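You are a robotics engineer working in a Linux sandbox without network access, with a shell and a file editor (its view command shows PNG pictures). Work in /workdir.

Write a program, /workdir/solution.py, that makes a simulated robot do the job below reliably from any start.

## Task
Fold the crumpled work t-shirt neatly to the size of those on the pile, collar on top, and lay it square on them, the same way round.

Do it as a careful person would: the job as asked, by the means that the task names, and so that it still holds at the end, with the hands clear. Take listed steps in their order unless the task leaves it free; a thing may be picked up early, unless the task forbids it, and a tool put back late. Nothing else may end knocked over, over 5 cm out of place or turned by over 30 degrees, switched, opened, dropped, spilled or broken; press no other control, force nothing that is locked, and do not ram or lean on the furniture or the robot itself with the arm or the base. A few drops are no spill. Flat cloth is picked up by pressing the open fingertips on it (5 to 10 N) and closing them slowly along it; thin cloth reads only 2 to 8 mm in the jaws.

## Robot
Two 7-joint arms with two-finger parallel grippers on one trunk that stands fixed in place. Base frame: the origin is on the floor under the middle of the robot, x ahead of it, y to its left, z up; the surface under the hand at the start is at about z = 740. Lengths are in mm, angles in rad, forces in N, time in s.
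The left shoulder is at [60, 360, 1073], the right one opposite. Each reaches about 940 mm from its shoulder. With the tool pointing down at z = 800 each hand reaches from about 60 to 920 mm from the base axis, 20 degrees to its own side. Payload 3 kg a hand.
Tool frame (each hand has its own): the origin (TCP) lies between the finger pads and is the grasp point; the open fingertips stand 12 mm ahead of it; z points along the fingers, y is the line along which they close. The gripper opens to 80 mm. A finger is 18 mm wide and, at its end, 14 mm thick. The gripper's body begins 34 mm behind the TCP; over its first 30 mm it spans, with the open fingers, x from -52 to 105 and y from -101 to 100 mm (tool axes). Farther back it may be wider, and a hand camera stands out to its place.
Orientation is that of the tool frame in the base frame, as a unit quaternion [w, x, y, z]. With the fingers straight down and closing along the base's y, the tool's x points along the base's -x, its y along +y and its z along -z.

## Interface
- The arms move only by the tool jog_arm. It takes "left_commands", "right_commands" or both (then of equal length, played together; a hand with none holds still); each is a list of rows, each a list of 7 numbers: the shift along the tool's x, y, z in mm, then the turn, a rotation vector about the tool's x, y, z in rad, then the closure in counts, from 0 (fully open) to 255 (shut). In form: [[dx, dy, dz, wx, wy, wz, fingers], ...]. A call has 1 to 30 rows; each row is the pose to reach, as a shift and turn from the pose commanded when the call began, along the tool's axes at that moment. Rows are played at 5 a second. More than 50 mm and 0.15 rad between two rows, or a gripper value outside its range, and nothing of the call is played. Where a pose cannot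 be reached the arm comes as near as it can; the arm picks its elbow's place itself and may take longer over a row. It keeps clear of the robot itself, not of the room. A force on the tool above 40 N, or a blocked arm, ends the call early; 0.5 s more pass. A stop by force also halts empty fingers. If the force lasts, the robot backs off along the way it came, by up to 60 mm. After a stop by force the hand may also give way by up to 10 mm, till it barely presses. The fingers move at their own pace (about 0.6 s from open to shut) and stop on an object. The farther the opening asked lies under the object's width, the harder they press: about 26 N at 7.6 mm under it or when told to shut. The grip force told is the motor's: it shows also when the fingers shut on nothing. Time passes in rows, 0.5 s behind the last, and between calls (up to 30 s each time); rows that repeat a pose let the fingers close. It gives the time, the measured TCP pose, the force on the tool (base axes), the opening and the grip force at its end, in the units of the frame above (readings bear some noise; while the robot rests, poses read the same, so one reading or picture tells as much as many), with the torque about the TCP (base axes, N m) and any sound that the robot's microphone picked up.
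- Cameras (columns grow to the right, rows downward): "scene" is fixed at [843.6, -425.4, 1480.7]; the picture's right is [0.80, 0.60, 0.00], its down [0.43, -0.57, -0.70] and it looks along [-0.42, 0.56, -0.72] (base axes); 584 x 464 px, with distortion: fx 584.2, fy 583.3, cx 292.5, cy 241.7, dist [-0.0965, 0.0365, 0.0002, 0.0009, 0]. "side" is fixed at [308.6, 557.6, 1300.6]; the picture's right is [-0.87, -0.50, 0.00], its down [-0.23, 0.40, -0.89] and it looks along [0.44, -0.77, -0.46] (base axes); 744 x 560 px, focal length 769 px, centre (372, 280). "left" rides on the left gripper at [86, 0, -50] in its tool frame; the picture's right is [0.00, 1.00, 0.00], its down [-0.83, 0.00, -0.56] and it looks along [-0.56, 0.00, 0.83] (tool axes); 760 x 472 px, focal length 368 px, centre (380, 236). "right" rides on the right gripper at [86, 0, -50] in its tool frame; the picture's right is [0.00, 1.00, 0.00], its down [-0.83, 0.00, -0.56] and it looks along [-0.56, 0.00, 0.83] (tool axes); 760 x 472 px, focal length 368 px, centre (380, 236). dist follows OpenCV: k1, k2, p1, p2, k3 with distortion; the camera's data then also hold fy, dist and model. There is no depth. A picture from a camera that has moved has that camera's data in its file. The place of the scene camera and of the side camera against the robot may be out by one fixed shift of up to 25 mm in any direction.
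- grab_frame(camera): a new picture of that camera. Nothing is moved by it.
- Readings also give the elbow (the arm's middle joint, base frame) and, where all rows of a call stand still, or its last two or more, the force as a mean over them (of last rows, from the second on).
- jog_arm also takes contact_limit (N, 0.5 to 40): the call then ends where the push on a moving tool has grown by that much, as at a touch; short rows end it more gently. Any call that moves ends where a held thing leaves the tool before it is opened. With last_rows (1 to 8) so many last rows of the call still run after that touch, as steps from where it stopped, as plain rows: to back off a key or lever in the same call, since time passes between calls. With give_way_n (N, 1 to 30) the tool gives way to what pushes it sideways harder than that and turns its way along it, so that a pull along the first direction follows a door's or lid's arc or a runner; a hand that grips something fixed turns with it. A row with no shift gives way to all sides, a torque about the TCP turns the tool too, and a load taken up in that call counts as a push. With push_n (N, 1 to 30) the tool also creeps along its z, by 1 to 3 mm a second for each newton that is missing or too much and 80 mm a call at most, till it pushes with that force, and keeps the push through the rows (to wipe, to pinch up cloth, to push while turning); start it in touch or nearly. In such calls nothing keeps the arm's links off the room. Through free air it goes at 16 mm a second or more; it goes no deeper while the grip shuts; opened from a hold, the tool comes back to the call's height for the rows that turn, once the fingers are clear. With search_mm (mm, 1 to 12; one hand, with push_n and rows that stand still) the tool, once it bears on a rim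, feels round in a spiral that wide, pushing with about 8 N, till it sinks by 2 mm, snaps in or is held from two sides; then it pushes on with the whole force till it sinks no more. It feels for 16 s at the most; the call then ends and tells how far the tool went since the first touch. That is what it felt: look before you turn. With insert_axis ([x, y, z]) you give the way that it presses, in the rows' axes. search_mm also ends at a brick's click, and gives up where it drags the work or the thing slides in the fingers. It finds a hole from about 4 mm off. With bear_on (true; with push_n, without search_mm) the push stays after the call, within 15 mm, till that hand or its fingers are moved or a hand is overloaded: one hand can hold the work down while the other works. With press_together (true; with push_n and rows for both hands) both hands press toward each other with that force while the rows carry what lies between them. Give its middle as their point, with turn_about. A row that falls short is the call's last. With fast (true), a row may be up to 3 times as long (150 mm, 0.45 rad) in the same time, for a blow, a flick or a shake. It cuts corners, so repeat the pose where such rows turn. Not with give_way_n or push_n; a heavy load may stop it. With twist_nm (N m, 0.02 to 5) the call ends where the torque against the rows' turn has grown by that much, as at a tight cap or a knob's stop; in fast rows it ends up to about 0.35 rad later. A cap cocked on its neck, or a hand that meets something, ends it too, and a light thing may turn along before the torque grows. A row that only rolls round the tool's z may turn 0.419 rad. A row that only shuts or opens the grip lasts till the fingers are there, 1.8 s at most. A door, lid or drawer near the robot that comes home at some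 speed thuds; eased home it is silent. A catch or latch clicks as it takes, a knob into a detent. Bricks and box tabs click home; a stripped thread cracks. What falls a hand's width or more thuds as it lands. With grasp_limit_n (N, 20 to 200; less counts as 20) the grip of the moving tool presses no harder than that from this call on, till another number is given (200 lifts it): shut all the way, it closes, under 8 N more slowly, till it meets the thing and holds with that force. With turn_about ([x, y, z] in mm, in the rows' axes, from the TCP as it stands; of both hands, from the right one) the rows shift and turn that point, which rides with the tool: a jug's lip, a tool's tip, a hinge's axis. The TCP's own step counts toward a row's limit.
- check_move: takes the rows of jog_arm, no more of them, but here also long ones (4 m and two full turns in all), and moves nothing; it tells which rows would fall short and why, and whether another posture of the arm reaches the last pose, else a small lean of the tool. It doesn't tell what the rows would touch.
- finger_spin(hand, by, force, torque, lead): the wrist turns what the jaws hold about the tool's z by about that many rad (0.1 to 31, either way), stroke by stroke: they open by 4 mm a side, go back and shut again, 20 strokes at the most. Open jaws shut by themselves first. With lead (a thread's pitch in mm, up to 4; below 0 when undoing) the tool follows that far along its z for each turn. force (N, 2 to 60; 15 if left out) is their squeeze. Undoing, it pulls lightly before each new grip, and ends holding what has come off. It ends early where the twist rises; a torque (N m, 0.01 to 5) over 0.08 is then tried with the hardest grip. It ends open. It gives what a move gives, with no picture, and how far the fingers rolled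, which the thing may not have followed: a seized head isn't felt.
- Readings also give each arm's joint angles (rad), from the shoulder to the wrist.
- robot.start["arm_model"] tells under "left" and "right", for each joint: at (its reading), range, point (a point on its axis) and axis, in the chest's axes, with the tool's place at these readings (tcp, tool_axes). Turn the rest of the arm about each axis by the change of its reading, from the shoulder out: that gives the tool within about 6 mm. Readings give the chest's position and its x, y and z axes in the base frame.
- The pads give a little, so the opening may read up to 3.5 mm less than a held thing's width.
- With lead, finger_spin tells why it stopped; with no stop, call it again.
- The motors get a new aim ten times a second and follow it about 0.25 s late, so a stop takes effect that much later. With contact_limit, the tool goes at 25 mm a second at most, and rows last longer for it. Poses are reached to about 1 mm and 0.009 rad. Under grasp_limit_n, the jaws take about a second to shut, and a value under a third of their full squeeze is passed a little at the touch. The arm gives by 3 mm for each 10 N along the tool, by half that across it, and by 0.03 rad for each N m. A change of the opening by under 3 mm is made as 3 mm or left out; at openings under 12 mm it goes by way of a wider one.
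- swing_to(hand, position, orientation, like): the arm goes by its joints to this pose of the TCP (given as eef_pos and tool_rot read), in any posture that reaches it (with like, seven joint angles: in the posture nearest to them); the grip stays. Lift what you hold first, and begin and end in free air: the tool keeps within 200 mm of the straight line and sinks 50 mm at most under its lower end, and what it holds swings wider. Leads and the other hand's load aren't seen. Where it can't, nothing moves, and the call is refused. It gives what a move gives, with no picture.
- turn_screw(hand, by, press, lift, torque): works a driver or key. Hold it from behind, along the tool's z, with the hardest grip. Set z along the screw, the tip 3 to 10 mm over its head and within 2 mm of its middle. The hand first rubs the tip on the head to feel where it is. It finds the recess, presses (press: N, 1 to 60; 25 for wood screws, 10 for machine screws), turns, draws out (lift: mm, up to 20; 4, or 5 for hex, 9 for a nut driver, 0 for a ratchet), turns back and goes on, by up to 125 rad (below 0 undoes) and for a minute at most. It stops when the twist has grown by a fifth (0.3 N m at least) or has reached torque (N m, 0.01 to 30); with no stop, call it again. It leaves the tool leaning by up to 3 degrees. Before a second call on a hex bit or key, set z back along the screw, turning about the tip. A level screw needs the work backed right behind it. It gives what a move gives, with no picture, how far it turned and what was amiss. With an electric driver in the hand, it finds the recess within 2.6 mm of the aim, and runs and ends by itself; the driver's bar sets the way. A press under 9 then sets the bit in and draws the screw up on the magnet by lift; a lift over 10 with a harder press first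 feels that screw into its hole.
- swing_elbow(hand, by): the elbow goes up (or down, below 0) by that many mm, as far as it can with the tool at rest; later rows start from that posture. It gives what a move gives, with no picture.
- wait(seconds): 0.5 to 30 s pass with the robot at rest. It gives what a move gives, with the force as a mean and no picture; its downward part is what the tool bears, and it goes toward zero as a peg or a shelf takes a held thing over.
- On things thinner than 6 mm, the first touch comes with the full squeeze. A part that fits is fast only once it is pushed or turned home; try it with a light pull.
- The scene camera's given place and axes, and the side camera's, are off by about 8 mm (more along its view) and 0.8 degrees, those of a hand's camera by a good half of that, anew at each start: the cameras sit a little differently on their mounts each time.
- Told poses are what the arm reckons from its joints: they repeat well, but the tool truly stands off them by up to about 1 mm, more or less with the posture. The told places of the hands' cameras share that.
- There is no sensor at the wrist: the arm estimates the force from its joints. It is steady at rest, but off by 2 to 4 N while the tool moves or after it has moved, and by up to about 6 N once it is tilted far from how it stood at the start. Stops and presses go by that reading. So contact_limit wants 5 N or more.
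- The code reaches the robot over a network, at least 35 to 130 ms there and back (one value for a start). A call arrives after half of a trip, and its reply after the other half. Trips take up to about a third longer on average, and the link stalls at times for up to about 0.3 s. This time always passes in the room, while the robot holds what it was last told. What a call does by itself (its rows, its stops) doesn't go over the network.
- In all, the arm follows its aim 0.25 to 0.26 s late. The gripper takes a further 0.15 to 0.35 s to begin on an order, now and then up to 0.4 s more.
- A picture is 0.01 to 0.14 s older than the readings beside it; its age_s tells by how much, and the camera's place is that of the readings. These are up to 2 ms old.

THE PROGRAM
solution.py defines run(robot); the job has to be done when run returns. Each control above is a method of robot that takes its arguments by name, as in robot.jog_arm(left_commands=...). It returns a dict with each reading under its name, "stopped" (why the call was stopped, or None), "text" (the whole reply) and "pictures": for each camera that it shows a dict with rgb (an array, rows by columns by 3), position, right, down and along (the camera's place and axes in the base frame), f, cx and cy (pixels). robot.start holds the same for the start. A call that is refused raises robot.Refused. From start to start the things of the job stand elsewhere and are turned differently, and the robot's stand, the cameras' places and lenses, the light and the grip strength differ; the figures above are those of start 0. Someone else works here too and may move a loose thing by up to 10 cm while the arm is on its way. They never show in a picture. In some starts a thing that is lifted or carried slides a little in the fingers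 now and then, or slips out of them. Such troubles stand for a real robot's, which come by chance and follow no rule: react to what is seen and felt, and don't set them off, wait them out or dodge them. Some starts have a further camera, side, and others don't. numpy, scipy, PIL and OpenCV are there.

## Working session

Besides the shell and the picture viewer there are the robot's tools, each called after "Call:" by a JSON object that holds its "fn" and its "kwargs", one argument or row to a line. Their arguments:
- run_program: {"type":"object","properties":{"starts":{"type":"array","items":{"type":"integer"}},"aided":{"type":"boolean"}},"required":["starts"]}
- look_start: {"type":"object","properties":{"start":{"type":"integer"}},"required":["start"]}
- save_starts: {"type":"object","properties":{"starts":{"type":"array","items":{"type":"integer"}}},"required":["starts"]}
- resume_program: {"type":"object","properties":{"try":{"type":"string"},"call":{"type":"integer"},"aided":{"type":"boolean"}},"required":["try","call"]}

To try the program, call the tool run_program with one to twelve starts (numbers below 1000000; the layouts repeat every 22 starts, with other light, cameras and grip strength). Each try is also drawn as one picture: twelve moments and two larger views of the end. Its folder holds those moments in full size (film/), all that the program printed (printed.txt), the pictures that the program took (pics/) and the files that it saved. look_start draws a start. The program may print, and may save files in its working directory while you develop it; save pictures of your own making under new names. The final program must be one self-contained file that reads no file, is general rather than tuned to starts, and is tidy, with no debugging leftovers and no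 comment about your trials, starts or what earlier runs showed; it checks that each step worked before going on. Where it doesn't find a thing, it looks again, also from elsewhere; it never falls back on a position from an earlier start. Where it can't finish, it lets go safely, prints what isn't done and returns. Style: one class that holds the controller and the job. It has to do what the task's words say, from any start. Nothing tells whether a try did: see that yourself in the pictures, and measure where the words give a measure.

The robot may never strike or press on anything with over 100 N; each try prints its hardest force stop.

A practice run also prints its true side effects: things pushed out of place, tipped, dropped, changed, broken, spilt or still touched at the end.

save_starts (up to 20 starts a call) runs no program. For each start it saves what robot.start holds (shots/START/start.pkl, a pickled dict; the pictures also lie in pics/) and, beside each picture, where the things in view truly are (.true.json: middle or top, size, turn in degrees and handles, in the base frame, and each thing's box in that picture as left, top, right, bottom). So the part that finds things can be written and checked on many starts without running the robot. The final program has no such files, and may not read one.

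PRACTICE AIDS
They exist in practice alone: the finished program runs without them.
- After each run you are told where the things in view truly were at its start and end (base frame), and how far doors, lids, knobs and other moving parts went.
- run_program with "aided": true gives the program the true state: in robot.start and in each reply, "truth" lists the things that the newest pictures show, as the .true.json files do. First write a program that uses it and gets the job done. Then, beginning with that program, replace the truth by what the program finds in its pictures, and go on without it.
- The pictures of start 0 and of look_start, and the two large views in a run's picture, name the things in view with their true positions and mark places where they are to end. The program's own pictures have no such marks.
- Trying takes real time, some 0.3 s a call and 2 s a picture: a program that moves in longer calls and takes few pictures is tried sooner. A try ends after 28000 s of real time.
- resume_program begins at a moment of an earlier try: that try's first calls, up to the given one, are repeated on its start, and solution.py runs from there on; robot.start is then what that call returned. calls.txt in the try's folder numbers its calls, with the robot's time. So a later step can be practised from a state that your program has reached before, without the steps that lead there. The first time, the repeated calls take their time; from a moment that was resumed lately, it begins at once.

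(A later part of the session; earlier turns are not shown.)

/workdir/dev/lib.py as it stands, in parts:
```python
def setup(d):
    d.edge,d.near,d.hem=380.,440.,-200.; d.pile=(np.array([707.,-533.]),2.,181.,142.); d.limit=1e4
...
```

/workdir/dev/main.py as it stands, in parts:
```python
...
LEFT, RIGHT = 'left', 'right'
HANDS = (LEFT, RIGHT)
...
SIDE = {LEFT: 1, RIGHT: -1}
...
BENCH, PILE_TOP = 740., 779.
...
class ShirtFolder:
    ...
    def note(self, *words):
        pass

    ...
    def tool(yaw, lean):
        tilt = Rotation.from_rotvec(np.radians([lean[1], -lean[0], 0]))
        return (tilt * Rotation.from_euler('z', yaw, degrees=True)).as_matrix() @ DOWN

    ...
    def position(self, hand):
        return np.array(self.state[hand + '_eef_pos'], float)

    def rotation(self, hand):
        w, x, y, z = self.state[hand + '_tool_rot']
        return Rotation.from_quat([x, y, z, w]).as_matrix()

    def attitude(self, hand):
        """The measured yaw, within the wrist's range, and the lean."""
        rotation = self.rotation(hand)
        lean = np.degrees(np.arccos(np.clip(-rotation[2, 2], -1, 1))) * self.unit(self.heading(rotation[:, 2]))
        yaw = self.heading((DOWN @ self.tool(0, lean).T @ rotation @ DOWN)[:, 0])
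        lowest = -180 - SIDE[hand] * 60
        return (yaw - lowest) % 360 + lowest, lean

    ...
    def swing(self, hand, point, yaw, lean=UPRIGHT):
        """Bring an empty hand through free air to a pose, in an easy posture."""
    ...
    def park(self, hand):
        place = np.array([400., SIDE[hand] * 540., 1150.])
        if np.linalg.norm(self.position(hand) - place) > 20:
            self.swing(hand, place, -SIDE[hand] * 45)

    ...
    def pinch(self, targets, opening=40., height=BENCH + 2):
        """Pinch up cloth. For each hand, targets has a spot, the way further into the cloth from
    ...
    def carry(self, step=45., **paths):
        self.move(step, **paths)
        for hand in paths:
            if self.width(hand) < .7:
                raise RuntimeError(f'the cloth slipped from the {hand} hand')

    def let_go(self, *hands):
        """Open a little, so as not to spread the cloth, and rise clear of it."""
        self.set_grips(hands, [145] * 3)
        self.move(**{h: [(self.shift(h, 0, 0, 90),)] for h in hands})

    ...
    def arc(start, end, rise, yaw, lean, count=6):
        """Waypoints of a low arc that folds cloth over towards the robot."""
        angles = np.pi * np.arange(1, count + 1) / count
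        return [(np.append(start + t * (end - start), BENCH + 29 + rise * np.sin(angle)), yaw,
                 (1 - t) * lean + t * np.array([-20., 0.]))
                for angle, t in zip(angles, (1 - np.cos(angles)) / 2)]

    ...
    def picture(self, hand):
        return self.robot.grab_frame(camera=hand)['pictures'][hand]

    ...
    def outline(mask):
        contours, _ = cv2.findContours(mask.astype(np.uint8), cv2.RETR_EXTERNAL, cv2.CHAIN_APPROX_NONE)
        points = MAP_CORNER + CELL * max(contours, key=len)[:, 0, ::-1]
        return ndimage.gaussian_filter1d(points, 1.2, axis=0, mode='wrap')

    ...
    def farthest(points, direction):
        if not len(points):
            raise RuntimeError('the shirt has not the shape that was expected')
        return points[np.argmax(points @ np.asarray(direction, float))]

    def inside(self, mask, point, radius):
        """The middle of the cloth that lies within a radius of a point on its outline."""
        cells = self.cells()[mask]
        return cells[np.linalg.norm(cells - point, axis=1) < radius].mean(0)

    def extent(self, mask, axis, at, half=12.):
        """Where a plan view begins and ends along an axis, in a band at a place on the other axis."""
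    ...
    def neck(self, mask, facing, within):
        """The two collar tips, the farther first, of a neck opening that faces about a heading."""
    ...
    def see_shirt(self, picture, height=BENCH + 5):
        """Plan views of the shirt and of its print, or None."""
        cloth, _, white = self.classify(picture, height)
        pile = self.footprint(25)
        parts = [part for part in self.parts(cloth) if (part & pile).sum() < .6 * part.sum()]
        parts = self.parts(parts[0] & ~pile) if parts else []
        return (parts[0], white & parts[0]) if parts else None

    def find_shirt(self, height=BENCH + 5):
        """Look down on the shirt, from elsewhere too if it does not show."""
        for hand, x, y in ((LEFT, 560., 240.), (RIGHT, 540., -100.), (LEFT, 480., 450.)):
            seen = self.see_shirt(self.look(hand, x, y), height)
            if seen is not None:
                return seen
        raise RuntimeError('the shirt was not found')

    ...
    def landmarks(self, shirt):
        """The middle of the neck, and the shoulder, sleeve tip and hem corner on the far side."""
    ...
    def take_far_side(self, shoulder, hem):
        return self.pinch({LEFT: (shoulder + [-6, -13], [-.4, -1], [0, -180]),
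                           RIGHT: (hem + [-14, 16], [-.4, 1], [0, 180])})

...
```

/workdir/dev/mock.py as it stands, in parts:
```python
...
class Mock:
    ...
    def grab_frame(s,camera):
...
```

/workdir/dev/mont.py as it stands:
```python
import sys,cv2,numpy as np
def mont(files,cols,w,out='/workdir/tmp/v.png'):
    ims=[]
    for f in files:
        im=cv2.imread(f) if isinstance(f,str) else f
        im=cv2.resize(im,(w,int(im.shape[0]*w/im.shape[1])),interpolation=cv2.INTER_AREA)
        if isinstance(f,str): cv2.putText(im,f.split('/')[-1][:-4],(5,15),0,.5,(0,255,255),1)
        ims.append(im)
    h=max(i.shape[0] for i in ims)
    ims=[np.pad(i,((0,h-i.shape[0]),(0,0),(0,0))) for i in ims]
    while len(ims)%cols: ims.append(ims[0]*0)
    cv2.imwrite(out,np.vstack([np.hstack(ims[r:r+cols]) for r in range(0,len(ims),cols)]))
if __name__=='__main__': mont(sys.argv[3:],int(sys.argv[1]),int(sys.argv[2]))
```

```bash
cd /workdir && cat dev/hook.py dev/mk.sh dev/lib.py dev/p2.py; ls dev; ls runs | tail -30
```

```text
# ---- development harness
import time, traceback
class Dev(ShirtFolder):
    limit=420
    def __init__(s, robot):
        s.f=open('log.txt','w'); s.t0=time.time(); s.calls=0
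        super().__init__(robot)
        for h in HANDS:
            if s.width(h)<15: s.grip[h]=255
    def fmt(s,v):
        if isinstance(v,(np.ndarray,list,tuple)): return '['+' '.join(s.fmt(x) for x in v)+']'
        if isinstance(v,dict): return '{'+' '.join(f'{k}:{s.fmt(x)}' for k,x in v.items())+'}'
        if isinstance(v,(float,np.floating)): return f'{v:.0f}' if abs(v)>=20 else f'{v:.2f}'.rstrip('0').rstrip('.')
        return str(v)
    def note(s,*w): print(f"{s.state['clock']:.0f}",*[s.fmt(x) for x in w],file=s.f,flush=True)
    def jog(s,**k):
        import sys
        if s.state['clock']>s.limit: raise TimeoutError('dev limit')
        try: super().jog(**k)
        finally:
            r=s.state; f=sys._getframe(1)
            while f.f_code.co_name in ('move','carry','set_grips','press','tension'): f=f.f_back
            short=[l[:150] for l in r['text'].splitlines() if 'out of reach' in l or 'short' in l]
            s.note('  .',f.f_code.co_name,*[f"{h[0]}:{s.fmt(r[h+'_eef_pos'])} F{[round(v) for v in r[h+'_ft_force']]} w{r[h+'_grip_width']}" for h in HANDS],r['stopped'] or '',*short)
    def picture(s,hand):
        r=s.robot.grab_frame(camera=hand); s.calls+=1
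        for t in r.get('truth',[]):
            if 'own_corners' in t: s.note('  T',s.calls,t['own_corners'],'neck',t['neck'],'open',t['lies_open'],'top',t['top_z'],'box',t['corners'] if t['lies_open']<.5 else '')
            elif 'folded' in t['name'] and s.home is not None: s.note('  P',{k:v for k,v in t.items() if k not in('name','box')})
        return r['pictures'][hand]
def run(robot):
    d=Dev(robot)
    try: plan(d); print('ok',round(d.state['clock']),round(time.time()-d.t0))
    except Exception as e:
        traceback.print_exc(file=d.f); print('EXC',round(d.state['clock']),repr(e)[:150])
    d.f.close()
def plan(d): d.run()
#!/bin/bash
# usage: mk.sh [plan.py]
cd /workdir; cat dev/main.py dev/hook.py $1 > solution.py; python3 -c "import ast;ast.parse(open('solution.py').read())" && echo built
def setup(d):
    d.edge,d.near,d.hem=380.,440.,-200.; d.pile=(np.array([707.,-533.]),2.,181.,142.); d.limit=1e4
def trial(d,h,spot,yaw,lean,opening=40,n=2,push=7,pics=False,lift=25,plain=False):
    c=round(255*(1-opening/80)); d.grip[h]=c; lean=np.array(lean,float)
    p=np.append(spot,BENCH+2)-12*d.fingers(lean)
    d.move(**{h:[(p+[0,0,r],yaw,lean) for r in (50,15,6)]})
    d.set_grips([h],[c]*4,push_n=push); z0=d.position(h)[2]-p[2]
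    if pics: d.picture(h)
    t=d.state['clock']
    try: d.set_grips([h],list(np.linspace(c,255,n+1)[1:]),**({} if plain else {'push_n':push}))
    except RuntimeError as e: d.note('stop')
    w=d.width(h); t=d.state['clock']-t
    if pics: d.picture(h)
    d.move(**{h:[(d.shift(h,0,0,lift),)]}); w2=d.width(h)
    if pics: d.picture(h)
    d.move(**{h:[(d.shift(h,0,0,4-lift),)]})
    d.grip[h]=c; d.move(**{h:[(None,)]*3+[(d.shift(h,0,0,50),)]})
    d.note('TRIAL',spot,yaw,lean,'op',opening,'n',n,'push',push,'z',z0,'->',w,w2,'t',t,'plain',plain)
def setup(d):
    d.edge,d.near,d.hem=380.,440.,-200.; d.pile=(np.array([707.,-533.]),2.,181.,142.); d.limit=1e4
def trial(d,h,spot,yaw,lean,opening=40,n=2,push=7,pics=False,lift=25,plain=False):
    c=round(255*(1-opening/80)); d.grip[h]=c; lean=np.array(lean,float)
    p=np.append(spot,BENCH+2)-12*d.fingers(lean)
    d.move(**{h:[(p+[0,0,r],yaw,lean) for r in (50,15,6)]})
    d.set_grips([h],[c]*4,push_n=push); z0=d.position(h)[2]-p[2]
    if pics: d.picture(h)
    t=d.state['clock']
    try: d.set_grips([h],list(np.linspace(c,255,n+1)[1:]),**({} if plain else {'push_n':push}))
    except RuntimeError as e: d.note('stop')
    w=d.width(h); t=d.state['clock']-t
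    if pics: d.picture(h)
    d.move(**{h:[(d.shift(h,0,0,lift),)]}); w2=d.width(h)
    if pics: d.picture(h)
    d.move(**{h:[(d.shift(h,0,0,4-lift),)]})
    d.grip[h]=c; d.move(**{h:[(None,)]*3+[(d.shift(h,0,0,50),)]})
    d.note('TRIAL',spot,yaw,lean,'op',opening,'n',n,'push',push,'z',z0,'->',w,w2,'t',t,'plain',plain)
def plan(d):
    setup(d)
    shirt,_=d.see_shirt(d.picture(LEFT)); neck,sh,sl,hem=d.landmarks(shirt)
    d.fold_sleeve(sh,sl); d.fold_far_side(neck); d.fold_hem(); d.measure_package()
base.py
col.py
e1.py
e10.py
e11.py
e12.py
e13.py
e14.py
e15.py
e16.py
e17.py
e18.py
e19.py
e2.py
e20.py
e21.py
e22.py
e23.py
e24.py
e25.py
e26.py
e27.py
e28.py
e29.py
e3.py
e30.py
e31.py
e32.py
e33.py
e4.py
e5.py
e6.py
e7.py
e8.py
e9.py
hook.py
kin.py
last.sh
lib.py
main.py
main_v2.py
mk.sh
mock.py
mont.py
ortho.py
outl.py
ov.py
p1.py
p2.py
pinches.py
pv.py
rv.py
sv.py
t1.py
t2.py
t3.py
t4.py
top.sh
043_start7
044_start0
044_start1
044_start10
044_start11
044_start2
044_start3
044_start4
044_start5
044_start6
044_start7
044_start8
044_start9
045_start12
045_start13
045_start14
045_start15
045_start16
045_start17
045_start18
045_start19
045_start20
045_start21
045_start22
045_start23
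046_start18
047_start18
048_start18
049_start12
050_start18
```

View /workdir/start0/pics/000_scene.png

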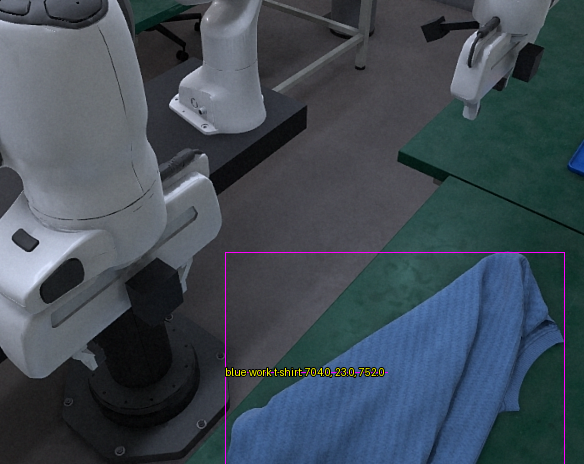

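```bash
cd /workdir && ls runs/050_start18 runs/050_start18/film runs/050_start18/pics | head -80; cat runs/050_start18/log.txt | cut -c1-260 | tail -60; cat dev/rv.py dev/pv.py
```

```text
runs/050_start18:
calls.txt
film
film.png
log.txt
pics
printed.txt
solution.py

runs/050_start18/film:
00_188s.png
01_188s.png
02_200s.png
03_200s.png
04_211s.png
05_211s.png
06_224s.png
07_224s.png
08_238s.png
09_238s.png
10_238s.png
11_238s.png

runs/050_start18/pics:
116_left.json
116_left.png
117_left.json
117_left.png
127_left.json
127_left.png
140_left.json
140_left.png
188   T 1 [[790 -206 742] [518 -181 746] [528 342 749] [913 326 747]] neck [581 455 742] open 0.76 top 773 box 
188 neck [1.19 [[660 474] [512 466]]]
188 marks [585 470] 2.93 [784 416] [921 320] [816 -208] area 263544
192   . pinch l:[894 316 760] F[0, -1, 0] w40.1 r:[400 -540 1150] F[0, 1, -1] w79.9 
194   . pinch l:[896 316 757] F[-5, -2, 8] w40.1 r:[400 -540 1150] F[0, 1, -1] w79.9 
200   . pinch l:[896 315 758] F[-2, -3, 6] w3.6 r:[400 -540 1150] F[0, 1, -1] w79.9 
203   . fold_sleeve l:[739 279 766] F[-1, 2, 4] w3.6 r:[400 -540 1150] F[-1, -1, -1] w79.9 
206   . let_go l:[740 279 767] F[-2, 3, 1] w34.3 r:[400 -540 1150] F[-1, -1, -1] w79.9 
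207   . let_go l:[739 279 854] F[-2, -1, -2] w34.6 r:[401 -540 1150] F[0, -1, -1] w79.9 
209   T 2 [[790 -206 742] [518 -181 746] [529 342 749] [748 289 763]] neck [582 456 742] open 0.69 top 775 box 
216   . pinch l:[742 385 760] F[0, -1, 2] w39.6 r:[800 -188 760] F[-1, 1, 1] w40.1 
218   . pinch l:[742 385 759] F[-2, -1, 5] w39.6 r:[800 -188 755] F[0, 0, 4] w40.1 
221   . pinch l:[742 384 759] F[0, -2, 8] w2.2 r:[801 -186 755] F[0, 3, 6] w3.1 
221 far fold 438 722 {left:[742 385] right:[801 -188]} [[697 399 769] [682 -202 769]]
224   . fold_far_side l:[696 400 768] F[1, -2, 3] w2.2 r:[682 -202 766] F[-1, 1, 0] w3.1 
225   . let_go l:[696 400 766] F[-1, 0, 1] w34.3 r:[682 -204 765] F[-1, 0, 0] w34.1 
226   . let_go l:[697 400 856] F[-1, 1, 0] w34.3 r:[681 -204 855] F[-2, 1, -1] w34.1 
231   T 3 [[669 -208 749] [523 -182 746] [529 340 749] [661 283 790]] neck [588 452 742] open 0.57 top 791 box 
231 strip -214 467 [[444 724] [442 734] [440 740] [438 742] [442 738] [446 732]]
235 swing refused right [464 -174 876] 15 [19.32 5.18]
238   . swing l:[704 -185 875] F[1, -2, 0] w34.3 r:[450 -255 935] F[-1, -2, -2] w50.2  right hand out of reach, approached as far as the arm can: row 9 (row 9: the arm would meet the other arm; short by 17.0 mm and 0.017 rad)
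Traceback (most recent call last):
  File "solution.py", line 195, in swing
    self.state = self.robot.swing_to(hand=hand, position=point.tolist(), orientation=[w, x, y, z],
                 ~~~~~~~~~~~~~~~~~~~^^^^^^^^^^^^^^^^^^^^^^^^^^^^^^^^^^^^^^^^^^^^^^^^^^^^^^^^^^^^^^
Refused: it found no way there; nothing moved

During handling of the above exception, another exception occurred:

Traceback (most recent call last):
  File "solution.py", line 844, in run
    try: plan(d); print('ok',round(d.state['clock']),round(time.time()-d.t0))
         ~~~~^^^
  File "solution.py", line 870, in plan
    d.fold_sleeve(sh,sl); d.fold_far_side(neck); d.fold_hem(); d.measure_package()
                                                 ~~~~~~~~~~^^
  File "solution.py", line 637, in fold_hem
    spots = self.pinch({LEFT: (spots[LEFT], [-.3, 1], [-180, -200, -213]),
  File "solution.py", line 234, in pinch
    self.swing(hand, *paths[hand][0])
    ~~~~~~~~~~^^^^^^^^^^^^^^^^^^^^^^^
  File "solution.py", line 199, in swing
    self.move(**{hand: [(point, yaw, lean)]})
    ~~~~~~~~~^^^^^^^^^^^^^^^^^^^^^^^^^^^^^^^^
  File "solution.py", line 178, in move
    raise RuntimeError(f'the {hand} hand did not reach {part[-1][hand][0].round()}')
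RuntimeError: the right hand did not reach [ 464. -174.  876.]
"""rv.py RUN starts(comma or all) picks(comma of indices, may be negative) [cols res x0 x1 y0 y1 z]"""
import sys,glob; sys.path.insert(0,'/workdir/dev')
from ortho import *
from mont import mont
a=sys.argv; dirs=sorted(glob.glob(f'/workdir/runs/{a[1]}_start*'),key=lambda d:int(d.split('start')[-1]))
if a[2]!='all': dirs=[f'/workdir/runs/{a[1]}_start{n}' for n in a[2].split(',')]
cols=int(a[4]) if len(a)>4 else 4; res=float(a[5]) if len(a)>5 else 2.3
box=tuple(map(float,a[6:10])) if len(a)>9 else (380,1020,-320,580); z=float(a[10]) if len(a)>10 else 745
ims=[]
for d in dirs:
    fs=[f for f in sorted(glob.glob(d+'/pics/*.png')) if '/000_' not in f]
    for k in (range(len(fs)) if a[3]=='all' else map(int,a[3].split(','))):
        if -len(fs)<=k<len(fs):
            im=grid(ortho(load(fs[k]),z,res,box),res,box,100)[:,:,::-1].copy()
            im=cv2.convertScaleAbs(im,alpha=1.25)
            cv2.putText(im,d.split('start')[-1]+': #'+str(k%len(fs))+' '+fs[k].split('/')[-1][:-4],(30,26),0,.5,(255,255,255),1); ims.append(im)
mont(ims,cols,ims[0].shape[1]); print(len(ims),'views')
"""pv.py RUN start:time[,start:time...] [cols res x0 x1 y0 y1 z] : the last look at or before each sim time"""
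import sys,glob,re; sys.path.insert(0,'/workdir/dev')
from ortho import *
from mont import mont
a=sys.argv
cols=int(a[3]) if len(a)>3 else 4; res=float(a[4]) if len(a)>4 else 2.6
box=tuple(map(float,a[5:9])) if len(a)>8 else (350,1030,-320,600); z=float(a[9]) if len(a)>9 else 745
ims=[]
for it in a[2].split(','):
    n,t=it.split(':'); d=f'/workdir/runs/{a[1]}_start{n}'
    times=[float(l.split()[1]) for l in open(d+'/calls.txt') if 'grab_frame' in l]
    fs=[f for f in sorted(glob.glob(d+'/pics/*.png')) if '/000_' not in f]
    fs=[f for f,k in zip(fs,times) if k<=float(t)+1]
    f=fs[-1]; im=grid(ortho(load(f),z,res,box),res,box,100)[:,:,::-1].copy(); im=cv2.convertScaleAbs(im,alpha=1.25)
    cv2.putText(im,f'{n}@{t} '+f.split('/')[-1][:-4],(30,26),0,.5,(255,255,255),1); ims.append(im)
mont(ims,cols,ims[0].shape[1]); print(len(ims),'views')
```

```bash
cd /workdir && for e in e28 e29 e30 e31 e32 e33; do echo "=== $e"; cat dev/$e.py; done; cat dev/kin.py
```

```text
=== e28
def run(robot):
    b=B(robot)
    R=tool(0,20); R2=tool(0,10)
    b.move(left=([840,240,900],R,127),right=([780,-262,900],R2,127),tag='pre')
    b.pinch({'left':((885,240),R),'right':((792,-268),R2)},opening=40,n=2)
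    b.move(left=b.arc((885,245),(565,272),140,lambda t:tool(0,20-40*t),n=8),right=b.arc((792,-272),(630,-285),70,lambda t:tool(0,10-30*t),n=8),step=30,tag='fold')
    b.let_go(g=150)
    b.look(0)
    RL,RR=tool(90,25,-90),tool(180,0,0)
    b.swing('right',[680,-255,860],RR); b.swing('left',[450,60,900],RL)
    b.move(left=([448,-238,840],),tag='pre')
    if b.pos('left')[1]>-230: return
    b.pinch({'right':((680,-258),RR),'left':((448,-238),RL)},opening=40,n=2,z=745)
    b.move(right=[([680,-265,790],),([680,-325,790],)],left=[([448,-245,790],),([448,-305,790],)],step=20,tag='drag')
    b.tpic('side')
    b.move(right=[([680,-290,830],),([680,-200,860],),([680,100,850],tool(180,25,50)),([680,200,810],tool(180,35,50)),([680,215,795],)],left=[([448,-270,830],),([448,-180,860],),([448,100,850],),([448,185,810],),([448,200,795],)],step=30,tag='over')
    b.tpic('side')
    b.let_go()
    b.swing('left',[430,480,1150],tool(-45)); b.swing('right',[500,0,1320],tool(0,-15))
    b.look(0)
=== e29
def run(robot):
    b=B(robot)
    RL,RR=tool(-179,0,0),tool(20,15,20)
    b.swing('right',[445,-250,900],RR); b.swing('left',[685,-52,840],RL)
    b.move(right=([445,-52,830],),tag='pre')
    if b.pos('right')[1]<-60: return
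    b.pinch({'left':((685,-54),RL),'right':((445,-52),RR)},opening=56,n=3,z=748)
    def pair(x,y,z,a,tl,tr,w=120):
        c,s_=np.cos(np.radians(a)),np.sin(np.radians(a))
        return ([x+w*c,y+w*s_,z],tool(-179+a*.99,*tl)),([x-w*c,y-w*s_,z],tool(20+a*.78,*tr))
    def go(P,**k): b.move(left=[p[0] for p in P],right=[p[1] for p in P],**k)
    go([pair(565,-45,800,0,(0,0),(15,20)),pair(565,0,900,0,(0,0),(20,60)),pair(565,100,1050,10,(0,0),(25,70)),pair(565,130,1170,25,(0,0),(20,60))],step=30,tag='up')
    b.tpic('side')
    go([pair(580,80,1200,55,(0,0),(10,60)),pair(620,0,1200,90,(10,0),(10,0)),pair(850,0,1190,90,(35,0),(35,0))],step=35,tag='turn')
    b.tpic('side')
    go([pair(860,0,1130,90,(35,0),(35,0)),pair(800,0,1060,90,(25,0),(25,0)),pair(520,0,800,90,(0,0),(0,0)),pair(480,0,775,90,(0,0),(0,0))],step=25,tag='lay')
    b.let_go()
    b.look(0)
=== e30
def run(robot):
    b=B(robot)
    R=tool(0)
    b.move(right=[([720,-540,900],R,0),([720,-540,797],)],tag='pre')
    b.hold({'right':[0]*5},push_n=15,tag='press')
    b.move(right=(b.pos('right')+[-40,60,0],),step=12,push_n=15,tag='drag')
    b.move(right=(b.pos('right')+[-20,60,0],tool(-11)),step=12,push_n=15,tag='drag')
    b.move(right=[(b.pos('right')+[0,0,60],),([480,-300,1200],tool(0,-15))],tag='off')
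    r=robot.grab_frame(camera='right'); print(r['truth'])
    robot.grab_frame(camera='side')
=== e31
def run(robot):
    b=B(robot)
    b.move(right=([480,-450,1200],tool(0,-15)),tag='look'); b.pic('right')
    R=tool(101)
    d=np.array([-np.sin(np.radians(11)),np.cos(np.radians(11)),0])
    p=np.array([735,-542,757.])-175*d
    b.move(right=[(p+[0,0,120],R,0),(p,)],tag='pre')
    for k in range(1,7):
        b.move(right=(p+d*20*k,),step=5,tag='push',contact_limit=25)
        if b.r['stopped']: break
    b.move(right=[(b.pos('right')-10*d,),(b.pos('right')-10*d+[0,0,60],),([480,-450,1200],tool(0,-15))],tag='off')
    r=robot.grab_frame(camera='right'); print(r['truth'])
=== e32
def run(robot):
    b=B(robot)
    R=tool(0,20); R2=tool(0,10)
    b.move(left=([840,230,900],R,127),right=([700,-262,950],R2,127),tag='pre')
    b.pinch({'left':((893,228),R)},opening=40,n=2)
    b.move(left=b.arc((893,228),(735,190),70,lambda t:tool(0,20-40*t),n=6),step=30,tag='sleeve')
    b.let_go(['left'],g=127)
    b.move(left=([700,318,950],tool(0)),tag='pre'); b.tpic('left')
    b.pinch({'left':((752,318),R2),'right':((792,-268),R2)},opening=40,n=2)
    b.move(left=[([752,335,770],)]+b.arc((752,335),(660,338),40,lambda t:tool(0,10-30*t),n=6,z0=770),right=[([792,-283,770],)]+b.arc((792,-283),(602,-285),75,lambda t:tool(0,10-30*t),n=6,z0=770),step=25,tag='fold')
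    b.tension()
    b.let_go(g=150)
    b.look(0)
    RL,RR=tool(90,25,-90),tool(180,0,0)
    b.swing('right',[668,-255,860],RR); b.swing('left',[450,60,900],RL)
    b.move(left=([448,-238,840],),tag='pre')
    if b.pos('left')[1]>-230: return
    b.pinch({'right':((670,-260),RR),'left':((448,-238),RL)},opening=40,n=2,z=745)
    b.move(right=[([670,-250,800],),([670,-170,850],),([670,0,830],tool(180,15,50)),([670,50,790],)],left=[([448,-230,800],),([448,-150,850],),([448,0,830],),([448,45,790],)],step=30,tag='over')
    b.let_go()
    b.swing('left',[430,480,1150],tool(-45)); b.swing('right',[500,0,1320],tool(0,-15))
    b.look(0)
=== e33
def run(robot):
    b=B(robot)
    def tail(r): print('   >>',[l for l in r['text'].splitlines() if ':' not in l[:22] or 'row' in l][-4:])
    b.move(right=([1000,-360,1000],tool(0)),tag='far'); tail(b.r)
    b.hold({'right':[0]*3},tag='zero'); tail(b.r)
    b.move(right=([700,-360,1000],tool(0)),tag='back'); tail(b.r)
    b.move(right=([500,0,1330],tool(0,-15)),step=49,turn=.149,tag='fast'); tail(b.r)
    b.hold({'right':[0]*3},tag='zero'); tail(b.r)
    print(robot.check_move(right_commands=[[0,0,300,0,0,0,0],[-900,0,300,0,0,0,0]]))
    print(robot.check_move(right_commands=[[0,0,100,0,0,0,0]]))
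    b.swing('left',[430,480,1150],tool(-45))
    for y in (-450,150):
        b.swing('right',[540,y,1330],tool(0,-8)); b.pic('right')
    b.swing('right',[430,-480,1150],tool(45))
    b.swing('left',[540,150,1330],tool(0,-8)); b.pic('left')
    print(list(b.r.keys()))
import numpy as np,pickle
from scipy.spatial.transform import Rotation as Rot
def rod(a,t):
    K=np.array([[0,-a[2],a[1]],[a[2],0,-a[0]],[-a[1],a[0],0]])
    return np.eye(3)+np.sin(t)*K+(1-np.cos(t))*K@K
class Arm:
    def __init__(s,start,hand):
        m=start['arm_model'][hand]; s.at=np.array(m['at']); s.rng=np.array(m['range'])
        s.pt=np.array(m['point'])+start['chest position']; s.ax=np.array(m['axis']); s.ax/=np.linalg.norm(s.ax,axis=1)[:,None]
        s.tcp=np.array(m['tcp'])+start['chest position']; s.R=np.array(m['tool_axes']).T
    def fk(s,q):
        R=np.eye(3);t=np.zeros(3);P=[];A=[]
        for i in range(7):
            P.append(R@s.pt[i]+t);A.append(R@s.ax[i])
            r=rod(s.ax[i],q[i]-s.at[i]); t=t+R@(s.pt[i]-r@s.pt[i]); R=R@r
        return R@s.tcp+t,R@s.R,np.array(P),np.array(A)
    def ik(s,p,R,q=None,n=150):
        q=s.at.copy() if q is None else q.copy()
        for _ in range(n):
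            t,r,P,A=s.fk(q)
            e=np.r_[(p-t)/300,Rot.from_matrix(R@r.T).as_rotvec()]
            if np.abs(e).max()<1e-3: break
            J=np.vstack([np.cross(A,t-P).T/300,A.T])
            d=J.T@np.linalg.solve(J@J.T+0.003*np.eye(6),e)
            d*=min(1,.3/np.abs(d).max())
            q=np.clip(q+d,s.rng[:,0],s.rng[:,1])
        return q,np.abs(e).max()*300
DOWN=np.diag([-1.,1,-1])
def tool(yaw=0,tilt=0,az=0):
    a=np.radians(az)
    return rod(np.array([np.sin(a),-np.cos(a),0]),np.radians(tilt))@rod(np.array([0,0,1.]),np.radians(yaw))@DOWN
```

```bash
cd /workdir && python3 dev/rv.py 050 18 all 4 1.8 380 1000 -300 560 && cat runs/050_start18/calls.txt | tail -32 | cut -c1-140
```

```text
4 views
80 169.9 s jog_arm
81 175.1 s jog_arm
82 177.9 s jog_arm
83 179.5 s jog_arm
84 180.5 s jog_arm
85 182.1 s jog_arm
86 185.0 s swing_to
87 187.8 s swing_to
88 187.9 s grab_frame
89 188.0 s grab_frame
90 190.6 s swing_to
91 192.2 s jog_arm
92 193.6 s jog_arm
93 200.3 s jog_arm
94 203.2 s jog_arm
95 205.6 s jog_arm
96 206.6 s jog_arm
97 208.7 s swing_to
98 208.7 s grab_frame
99 211.4 s swing_to
100 214.4 s swing_to
101 216.1 s jog_arm
102 217.5 s jog_arm
103 220.7 s jog_arm
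104 223.5 s jog_arm
105 225.1 s jog_arm
106 226.1 s jog_arm
107 228.9 s swing_to
108 230.7 s swing_to
109 230.8 s grab_frame
110 235.1 s swing_to
111 237.6 s jog_arm
```

View /workdir/tmp/v.png

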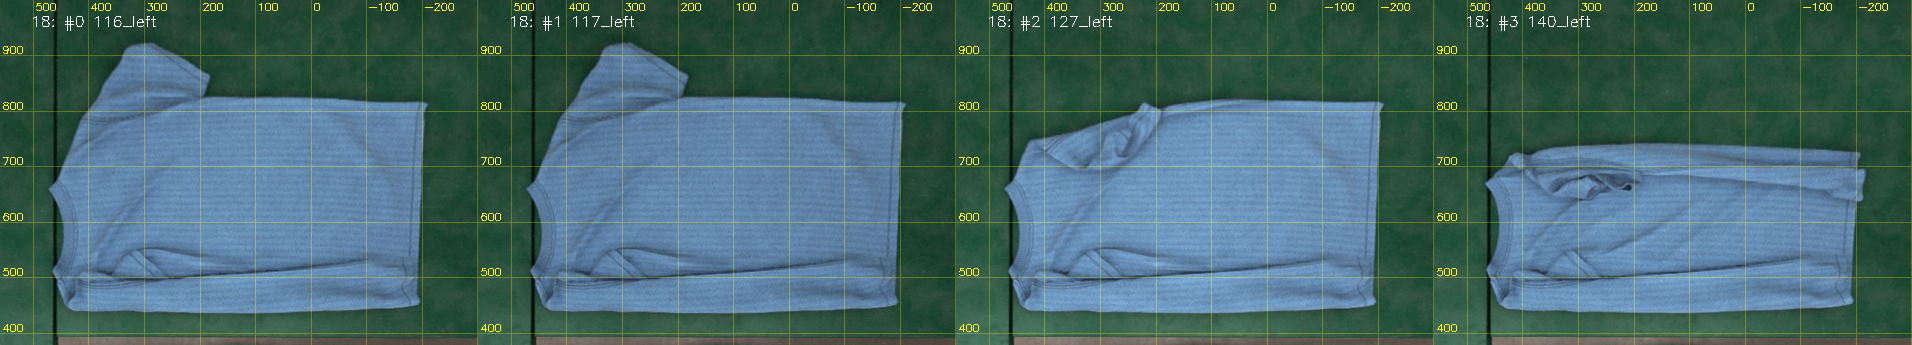

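```bash
cd /workdir && cat > dev/p3.py <<'EOF'
def plan(d):
    setup(d)
    shirt,_=d.see_shirt(d.picture(LEFT)); neck,sh,sl,hem=d.landmarks(shirt)
    far=722.
    spots=d.take_far_side(sh,hem)
    paths={}
    for h,mid in ((LEFT,far+4),(RIGHT,far+2)):
        start=spots[h]+[0,SIDE[h]*14]; end=np.array([2*mid-start[0],start[1]])
        paths[h]=[(np.append(start,BENCH+30),),*d.arc(start,end,.35*(start[0]-end[0]),*d.attitude(h))]
    d.carry(25,**paths); d.let_go(*HANDS)
    shirt,_=d.find_shirt()
    pts=d.outline(shirt); tip=d.farthest(pts[pts[:,1]>neck[1]-330],[1,.2]); spot=d.inside(shirt,tip,40)
    d.note('tip',tip,spot)
    spot=d.pinch({LEFT:(spot,[-1,0],[0,-180])})[LEFT]
    end=np.array([2*(far+8)-(sl[0]-20)+10,sl[1]-10])
    d.carry(30,left=d.arc(spot,end,70,*d.attitude(LEFT))); d.let_go(LEFT)
    shirt,_=d.find_shirt(BENCH+10)
    top=d.outline(shirt)[:,1].max()
    d.note('strip',[d.extent(shirt,0,top-v) for v in (60,120,220,340,460,580)])
    d.robot.grab_frame(camera='scene')
EOF
cat > dev/mk.sh <<'EOF'
#!/bin/bash
# usage: mk.sh [plan.py]
cd /workdir; cat dev/main.py dev/hook.py ${1:+dev/lib.py} $1 > solution.py; python3 -c "import ast;ast.parse(open('solution.py').read())" && echo built
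EOF
dev/mk.sh dev/p3.py
```

```text
built
```

Call:
{"fn": "resume_program", "kwargs": {
  "try": "045_start18",
  "call": 88,
  "aided": true
}}

```text
start 18: the program ran to its end; ended at 230 s after 22 calls; force stops 0; side effects: none; picture: runs/051_start18/film.png
truly, at the start (base frame, mm): blue work t-shirt middle [530.0, -9.0, 752.0], its own corners (two of the hem, then the upper outer ends) [[483.0, -266.0, 741.0], [630.0, -139.0, 742.0], [595.0, 147.0, 744.0], [510.0, -218.0, 741.0]], the middle of its top edge [632.0, 127.0, 742.0], 33% lying open; folded work t-shirt middle [716.0, -528.0, 769.0], turned -87.0 degrees
truly, at the end (base frame, mm): blue work t-shirt middle [562.0, 161.0, 749.0], its own corners (two of the hem, then the upper outer ends) [[631.0, -194.0, 759.0], [519.0, -181.0, 746.0], [529.0, 342.0, 749.0], [566.0, 317.0, 770.0]], the middle of its top edge [581.0, 456.0, 742.0], 53% lying open
ok 229 304
```

```bash
cd /workdir && cut -c1-200 runs/051_start18/log.txt; python3 dev/rv.py 051 18 1,2,3 3 1.4 380 1000 -300 560
```

```text
188   T 1 [[790 -206 742] [518 -181 746] [528 342 749] [913 326 747]] neck [581 455 742] open 0.76 top 773 box 
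188 neck [1.18 [[660 474] [512 466]]]
188 marks [585 470] 2.93 [784 417] [921 320] [816 -208] area 263588
195   . pinch l:[778 403 760] F[-1, -1, 1] w40.1 r:[802 -192 760] F[0, 0, 0] w40.1 
197   . pinch l:[778 403 756] F[0, -1, 3] w40.1 r:[802 -192 755] F[-2, -1, 6] w39.8 
203   . pinch l:[778 404 755] F[0, -1, 8] w2.9 r:[802 -191 755] F[-2, 0, 7] w2.9 
206   . plan l:[674 416 766] F[0, -1, 2] w2.6 r:[646 -206 765] F[0, 3, 2] w2.9 
208   . let_go l:[673 417 765] F[-1, 0, 1] w34.6 r:[645 -206 764] F[-1, 0, 1] w34.8 
209   . let_go l:[674 417 854] F[-1, 1, -1] w34.6 r:[645 -206 853] F[-1, -2, 0] w34.8 
213   T 2 [[629 -193 759] [519 -181 746] [528 342 749] [797 322 751]] neck [581 456 742] open 0.58 top 773 box 
213 tip [816 300] [795 298]
218   . pinch l:[794 298 760] F[-1, -2, 3] w39.6 r:[400 -540 1150] F[-1, 0, -1] w34.8 
219   . pinch l:[794 298 756] F[-2, -1, 4] w39.6 r:[400 -540 1150] F[-1, 0, -1] w34.8 
222   . pinch l:[795 298 756] F[-4, 0, 8] w2.9 r:[400 -540 1150] F[-1, 0, -1] w34.8 
224   . plan l:[568 310 766] F[0, 1, 1] w2.9 r:[400 -540 1150] F[-1, -1, -1] w34.8 
226   . let_go l:[568 310 766] F[-1, 1, 1] w34.8 r:[400 -540 1150] F[-1, -1, 0] w34.8 
227   . let_go l:[568 310 857] F[-1, 1, -1] w34.8 r:[400 -540 1150] F[-1, 0, -1] w34.8 
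229   T 3 [[631 -194 759] [519 -181 746] [529 342 749] [566 317 770]] neck [581 456 742] open 0.53 top 777 box 
229 strip [[442 694] [440 706] [438 716] [436 718] [440 724] [444 708]]
3 views
```

View /workdir/tmp/v.png

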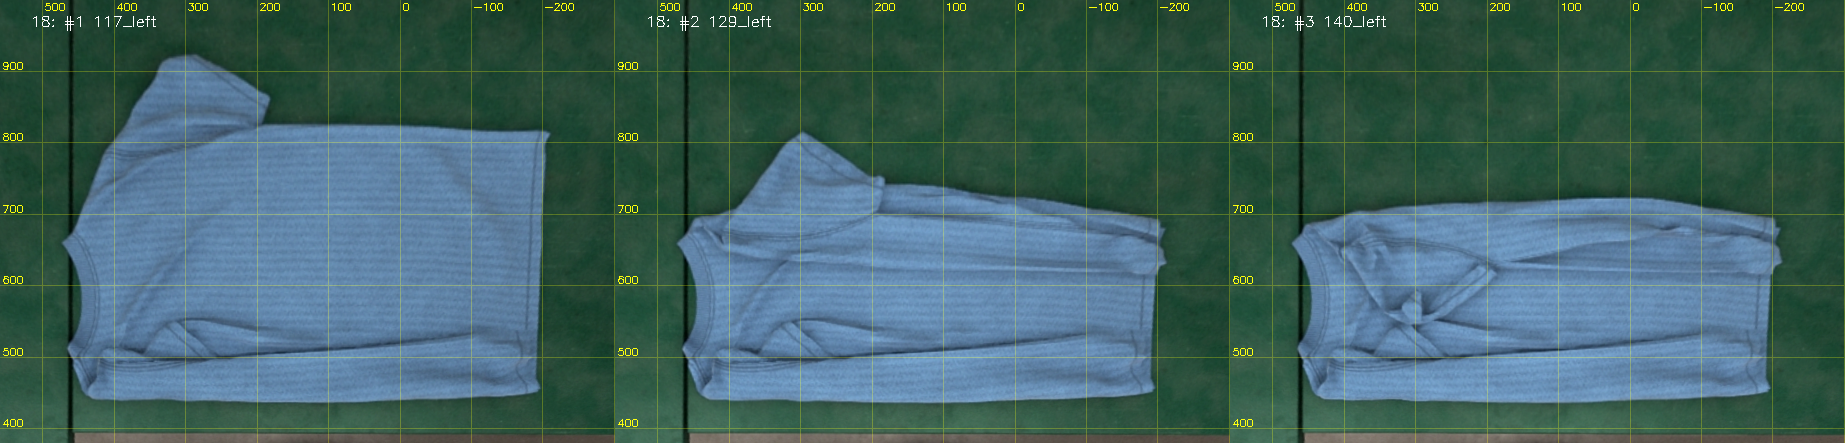

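```bash
cd /workdir && cat >> dev/lib.py <<'EOF'
def chk(d,**paths):
    cmd={}
    for h,P in paths.items():
        s,R=d.position(h),d.rotation(h)
        cmd[h+'_commands']=[[*(R.T@(np.array(p,float)-s)).tolist(),*Rotation.from_matrix(R.T@d.tool(y,np.array(l,float))).as_rotvec().tolist(),d.grip[h]] for p,y,l in P]
    try: return d.robot.check_move(**cmd)['text']
    except d.robot.Refused as e: return 'REFUSED '+str(e)
EOF
cat > dev/p4.py <<'EOF'
def plan(d):
    setup(d)
    U=d.unit
    for ly,lt in ((-180,5),(-180,20),(-213,20),(-213,33),(-90,20),(-135,20),(-40,20)):
        d.park(RIGHT)
        ll=lt*U(ly if ly>-170 and ly>-100 else ly+180) if ly!=-135 else lt*U(-135)
        if ly==-135: continue
        yy=-100 if lt==5 else -150
        d.swing(LEFT,[704,yy,860],ly,ll)
        d.note('L',ly,ll,d.position(LEFT),d.state['left_elbow'],d.state['left_joint angles'])
        for ry,rt in ((0,20),(15,20),(45,20),(90,20),(-30,20),(0,0)):
            P=[([x,yy,860],ry,rt*U(ry)) for x in range(340,560,10)]
            P=[([340,-400,900],ry,rt*U(ry))]+P
            t=chk(d,right=P)
            d.note('  R',ry,rt,t.replace('\n',' | ')[:330])
EOF
dev/mk.sh dev/p4.py
```

```text
built
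```

Call:
{"fn": "resume_program", "kwargs": {
  "try": "045_start18",
  "call": 88,
  "aided": true
}}

```text
start 18: the program ran to its end; ended at 205 s after 42 calls; force stops 0; side effects: none; picture: runs/052_start18/film.png
truly, at the start (base frame, mm): blue work t-shirt middle [530.0, -9.0, 752.0], its own corners (two of the hem, then the upper outer ends) [[483.0, -266.0, 741.0], [630.0, -139.0, 742.0], [595.0, 147.0, 744.0], [510.0, -218.0, 741.0]], the middle of its top edge [632.0, 127.0, 742.0], 33% lying open; folded work t-shirt middle [716.0, -528.0, 769.0], turned -87.0 degrees
truly, at the end (base frame, mm): blue work t-shirt middle [609.0, 162.0, 746.0], its own corners (two of the hem, then the upper outer ends) [[790.0, -206.0, 742.0], [518.0, -181.0, 746.0], [528.0, 342.0, 749.0], [913.0, 326.0, 747.0]], the middle of its top edge [581.0, 455.0, 742.0], 76% lying open; folded work t-shirt middle [716.0, -528.0, 769.0], turned -87.0 degrees; folded work t-shirt middle [721.0, -533.0, 749.0], turned -90.0 degrees
ok 205 42
```

```bash
cd /workdir && cut -c1-400 runs/052_start18/log.txt
```

```text
192 L -180 [5 0] [704 -100 860] [314 178 1169] [0.62 1.02 0.03 1.05 -0.09 1.01 -2.47]
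192   R 0 20 right hand would fall short: row 1, 2, 3, 4, 5, 20, 21, 22, 23 (row 1: joint 2, 4 at its end (1 is at the shoulder); short by 60.0 mm and 0.175 rad; no clear posture reaches the last pose from here; it does with the tool turned by [0.175, -0.192, 0.07] rad about the base axes)
192   R 15 20 right hand would fall short: row 1, 2, 3, 4, 5, 6, 21, 22, 23 (row 1: joint 4 at its end (1 is at the shoulder); short by 55.0 mm and 0.122 rad; no clear posture reaches the last pose from here; it does with the tool turned by [0.209, -0.14, 0.07] rad about the base axes)
192   R 45 20 right hand would fall short: row 1, 2, 3, 4, 5, 17, 19, 20, 21, 22, 23 (row 1: joint 4 at its end (1 is at the shoulder); short by 21.0 mm and 0.017 rad; no clear posture reaches the last pose from here; it does with the tool turned by [0.262, 0.0, 0.07] rad about the base axes)
192   R 90 20 right hand would fall short: row 18, 19, 20, 21, 22, 23 (row 18: the arm would meet the other arm; short by 9.0 mm and 0.0 rad; no clear posture reaches the last pose from here; it does with the tool turned by [0.262, 0.0, 0.0] rad about the base axes)
192   R -30 20 right hand would fall short: row 1, 2, 3, 4, 5, 6, 7, 8, 9, 10, 11, 12, 13, 14, 15, 16, 17, 18, 19, 20, 21, 22, 23 (row 1: joint 2, 4 at its end (1 is at the shoulder); short by 66.0 mm and 0.314 rad; no clear posture reaches the last pose from here; it does with the tool turned by [0.052, -0.244, 0.07] rad about the base axes)
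192   R 0 0 right hand would fall short: row 13, 14, 15, 16, 17, 18, 19, 20, 21, 22, 23 (row 13: the arm would meet the other arm; short by 10.0 mm and 0.0 rad; no clear posture reaches the last pose from here; it does with the tool turned by [0.367, -0.367, 0.0] rad about the base axes)
194 L -180 [20 0] [704 -150 860] [280 136 1164] [0.86 1.04 -0.26 1.11 -0.03 0.75 -2.37]
194   R 0 20 right hand would fall short: row 1, 2, 3, 4, 5, 6, 15, 16, 17, 18, 19, 20, 21, 22, 23 (row 1: joint 2, 4 at its end (1 is at the shoulder); short by 60.0 mm and 0.175 rad; no clear posture reaches the last pose from here)
194   R 15 20 right hand would fall short: row 1, 2, 3, 4, 5, 6, 14, 15, 16, 17, 18, 19, 20, 21, 22, 23 (row 1: joint 4 at its end (1 is at the shoulder); short by 55.0 mm and 0.122 rad; no clear posture reaches the last pose from here)
194   R 45 20 right hand would fall short: row 1, 2, 3, 4, 5, 11, 12, 13, 14, 15, 16, 17, 18, 19, 20, 21, 22, 23 (row 1: joint 4 at its end (1 is at the shoulder); short by 20.0 mm and 0.017 rad; no clear posture reaches the last pose from here; it does with the tool turned by [0.506, -0.017, 0.122] rad about the base axes)
194   R 90 20 right hand would fall short: row 8, 9, 10, 11, 12, 13, 14, 15, 16, 17, 18, 19, 20, 21, 22, 23 (row 8: the arm would meet the other arm; short by 8.0 mm and 0.0 rad; no clear posture reaches the last pose from here; it does with the tool turned by [0.524, 0.0, 0.0] rad about the base axes)
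194   R -30 20 right hand would fall short: row 1, 2, 3, 4, 12, 13, 14, 15, 16, 17, 18, 19, 20, 21, 22, 23 (row 1: joint 2, 4 at its end (1 is at the shoulder); short by 65.0 mm and 0.297 rad; no clear posture reaches the last pose from here; it does with the tool turned by [-0.262, -0.454, 0.0] rad about the base axes)
194   R 0 0 right hand would fall short: row 9, 10, 11, 12, 13, 14, 15, 16, 17, 18, 19, 20, 21, 22, 23 (row 9: the arm would meet the other arm; short by 12.0 mm and 0.0 rad; no clear posture reaches the last pose from here)
196 L -213 [16.77 -10.89] [704 -150 860] [306 175 1181] [0.63 0.98 0.07 1.22 -0.14 0.6 -2.96]
196   R 0 20 right hand would fall short: row 1, 2, 3, 4, 5, 6, 18, 19, 20, 21, 22, 23 (row 1: joint 2, 4 at its end (1 is at the shoulder); short by 60.0 mm and 0.175 rad; no clear posture reaches the last pose from here; it does with the tool turned by [0.349, -0.367, 0.122] rad about the base axes)
196   R 15 20 right hand would fall short: row 1, 2, 3, 4, 5, 6, 17, 18, 19, 20, 21, 22, 23 (row 1: joint 4 at its end (1 is at the shoulder); short by 55.0 mm and 0.122 rad; no clear posture reaches the last pose from here; it does with the tool turned by [0.436, -0.262, 0.122] rad about the base axes)
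196   R 45 20 right hand would fall short: row 1, 2, 3, 4, 5, 15, 16, 17, 18, 19, 20, 21, 22, 23 (row 1: joint 4 at its end (1 is at the shoulder); short by 21.0 mm and 0.017 rad; no clear posture reaches the last pose from here; it does with the tool turned by [0.262, 0.0, 0.07] rad about the base axes)
196   R 90 20 right hand would fall short: row 16, 17, 18, 19, 20, 21, 22, 23 (row 16: the arm would meet the other arm; short by 10.0 mm and 0.0 rad; no clear posture reaches the last pose from here; it does with the tool turned by [0.192, 0.175, 0.07] rad about the base axes)
196   R -30 20 right hand would fall short: row 1, 2, 3, 4, 16, 17, 18, 19, 20, 21, 22, 23 (row 1: joint 2, 4 at its end (1 is at the shoulder); short by 66.0 mm and 0.314 rad; no clear posture reaches the last pose from here; it does with the tool turned by [0.122, -0.489, 0.122] rad about the base axes)
196   R 0 0 right hand would fall short: row 13, 14, 15, 16, 17, 18, 19, 20, 21, 22, 23 (row 13: the arm would meet the other arm; short by 10.0 mm and 0.0 rad; no clear posture reaches the last pose from here)
198 L -213 [28 -17.97] [704 -150 860] [318 199 1192] [0.51 0.95 0.18 1.38 -0.55 0.27 -2.65]
198   R 0 20 right hand would fall short: row 1, 2, 3, 4, 5, 6, 16, 17, 18, 19, 20, 21, 22, 23 (row 1: joint 2, 4 at its end (1 is at the shoulder); short by 60.0 mm and 0.175 rad; no clear posture reaches the last pose from here)
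198   R 15 20 right hand would fall short: row 1, 2, 3, 4, 5, 6, 18, 19, 20, 21, 22, 23 (row 1: joint 4 at its end (1 is at the shoulder); short by 55.0 mm and 0.122 rad; no clear posture reaches the last pose from here; it does with the tool turned by [0.14, -0.506, 0.0] rad about the base axes)
198   R 45 20 right hand would fall short: row 1, 2, 3, 4, 5, 19, 20, 21, 22, 23 (row 1: joint 4 at its end (1 is at the shoulder); short by 21.0 mm and 0.017 rad; another posture of the arm reaches the last pose)
198   R 90 20 every row is in reach
198   R -30 20 right hand would fall short: row 1, 2, 3, 4, 12, 13, 14, 15, 16, 17, 18, 19, 20, 21, 22, 23 (row 1: joint 2, 4 at its end (1 is at the shoulder); short by 66.0 mm and 0.314 rad; no clear posture reaches the last pose from here)
198   R 0 0 right hand would fall short: row 13, 14, 15, 16, 17, 18, 19, 20, 21, 22, 23 (row 13: the arm would meet the other arm; short by 9.0 mm and 0.0 rad; no clear posture reaches the last pose from here)
202 L -90 [0 -20] [704 -151 860] [331 195 1149] [0.48 1.09 0.25 1 0.1 0.87 -1.05]
202   R 0 20 right hand would fall short: row 1, 2, 3, 4, 5, 6 (row 1: joint 2, 4 at its end (1 is at the shoulder); short by 60.0 mm and 0.175 rad; another posture of the arm reaches the last pose)
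202   R 15 20 right hand would fall short: row 1, 2, 3, 4, 5, 6 (row 1: joint 4 at its end (1 is at the shoulder); short by 55.0 mm and 0.122 rad; another posture of the arm reaches the last pose)
202   R 45 20 right hand would fall short: row 1, 2, 3, 4, 5, 21, 23 (row 1: joint 4 at its end (1 is at the shoulder); short by 21.0 mm and 0.017 rad; another posture of the arm reaches the last pose)
202   R 90 20 every row is in reach
202   R -30 20 right hand would fall short: row 1, 2, 3, 4, 23 (row 1: joint 2, 4 at its end (1 is at the shoulder); short by 66.0 mm and 0.314 rad; no clear posture reaches the last pose from here; it does with the tool turned by [0.244, 0.07, 0.07] rad about the base axes)
202   R 0 0 right hand would fall short: row 19, 20, 21, 22, 23 (row 19: the arm would meet the other arm; short by 9.0 mm and 0.0 rad; no clear posture reaches the last pose from here; it does with the tool turned by [0.262, 0.0, 0.0] rad about the base axes)
205 L -40 [15.32 -12.86] [703 -150 860] [298 166 1183] [0.69 0.97 -0.03 1.23 0.06 0.59 -0.06]
205   R 0 20 right hand would fall short: row 1, 2, 3, 4, 5, 6, 18, 19, 20, 21, 22, 23 (row 1: joint 2, 4 at its end (1 is at the shoulder); short by 60.0 mm and 0.175 rad; no clear posture reaches the last pose from here; it does with the tool turned by [0.349, -0.367, 0.122] rad about the base axes)
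205   R 15 20 right hand would fall short: row 1, 2, 3, 4, 5, 6, 17, 18, 19, 20, 21, 22, 23 (row 1: joint 4 at its end (1 is at the shoulder); short by 55.0 mm and 0.122 rad; no clear posture reaches the last pose from here; it does with the tool turned by [0.436, -0.262, 0.122] rad about the base axes)
205   R 45 20 right hand would fall short: row 1, 2, 3, 4, 5, 15, 16, 17, 18, 19, 20, 21, 22, 23 (row 1: joint 4 at its end (1 is at the shoulder); short by 21.0 mm and 0.017 rad; no clear posture reaches the last pose from here; it does with the tool turned by [0.262, 0.0, 0.07] rad about the base axes)
205   R 90 20 right hand would fall short: row 14, 15, 16, 17, 18, 19, 20, 21, 22, 23 (row 14: the arm would meet the other arm; short by 10.0 mm and 0.0 rad; no clear posture reaches the last pose from here; it does with the tool turned by [0.192, 0.175, 0.07] rad about the base axes)
205   R -30 20 right hand would fall short: row 1, 2, 3, 4, 16, 17, 18, 19, 20, 21, 22, 23 (row 1: joint 2, 4 at its end (1 is at the shoulder); short by 66.0 mm and 0.314 rad; no clear posture reaches the last pose from here; it does with the tool turned by [0.122, -0.489, 0.122] rad about the base axes)
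205   R 0 0 right hand would fall short: row 13, 14, 15, 16, 17, 18, 19, 20, 21, 22, 23 (row 13: the arm would meet the other arm; short by 11.0 mm and 0.0 rad; no clear posture reaches the last pose from here)
```

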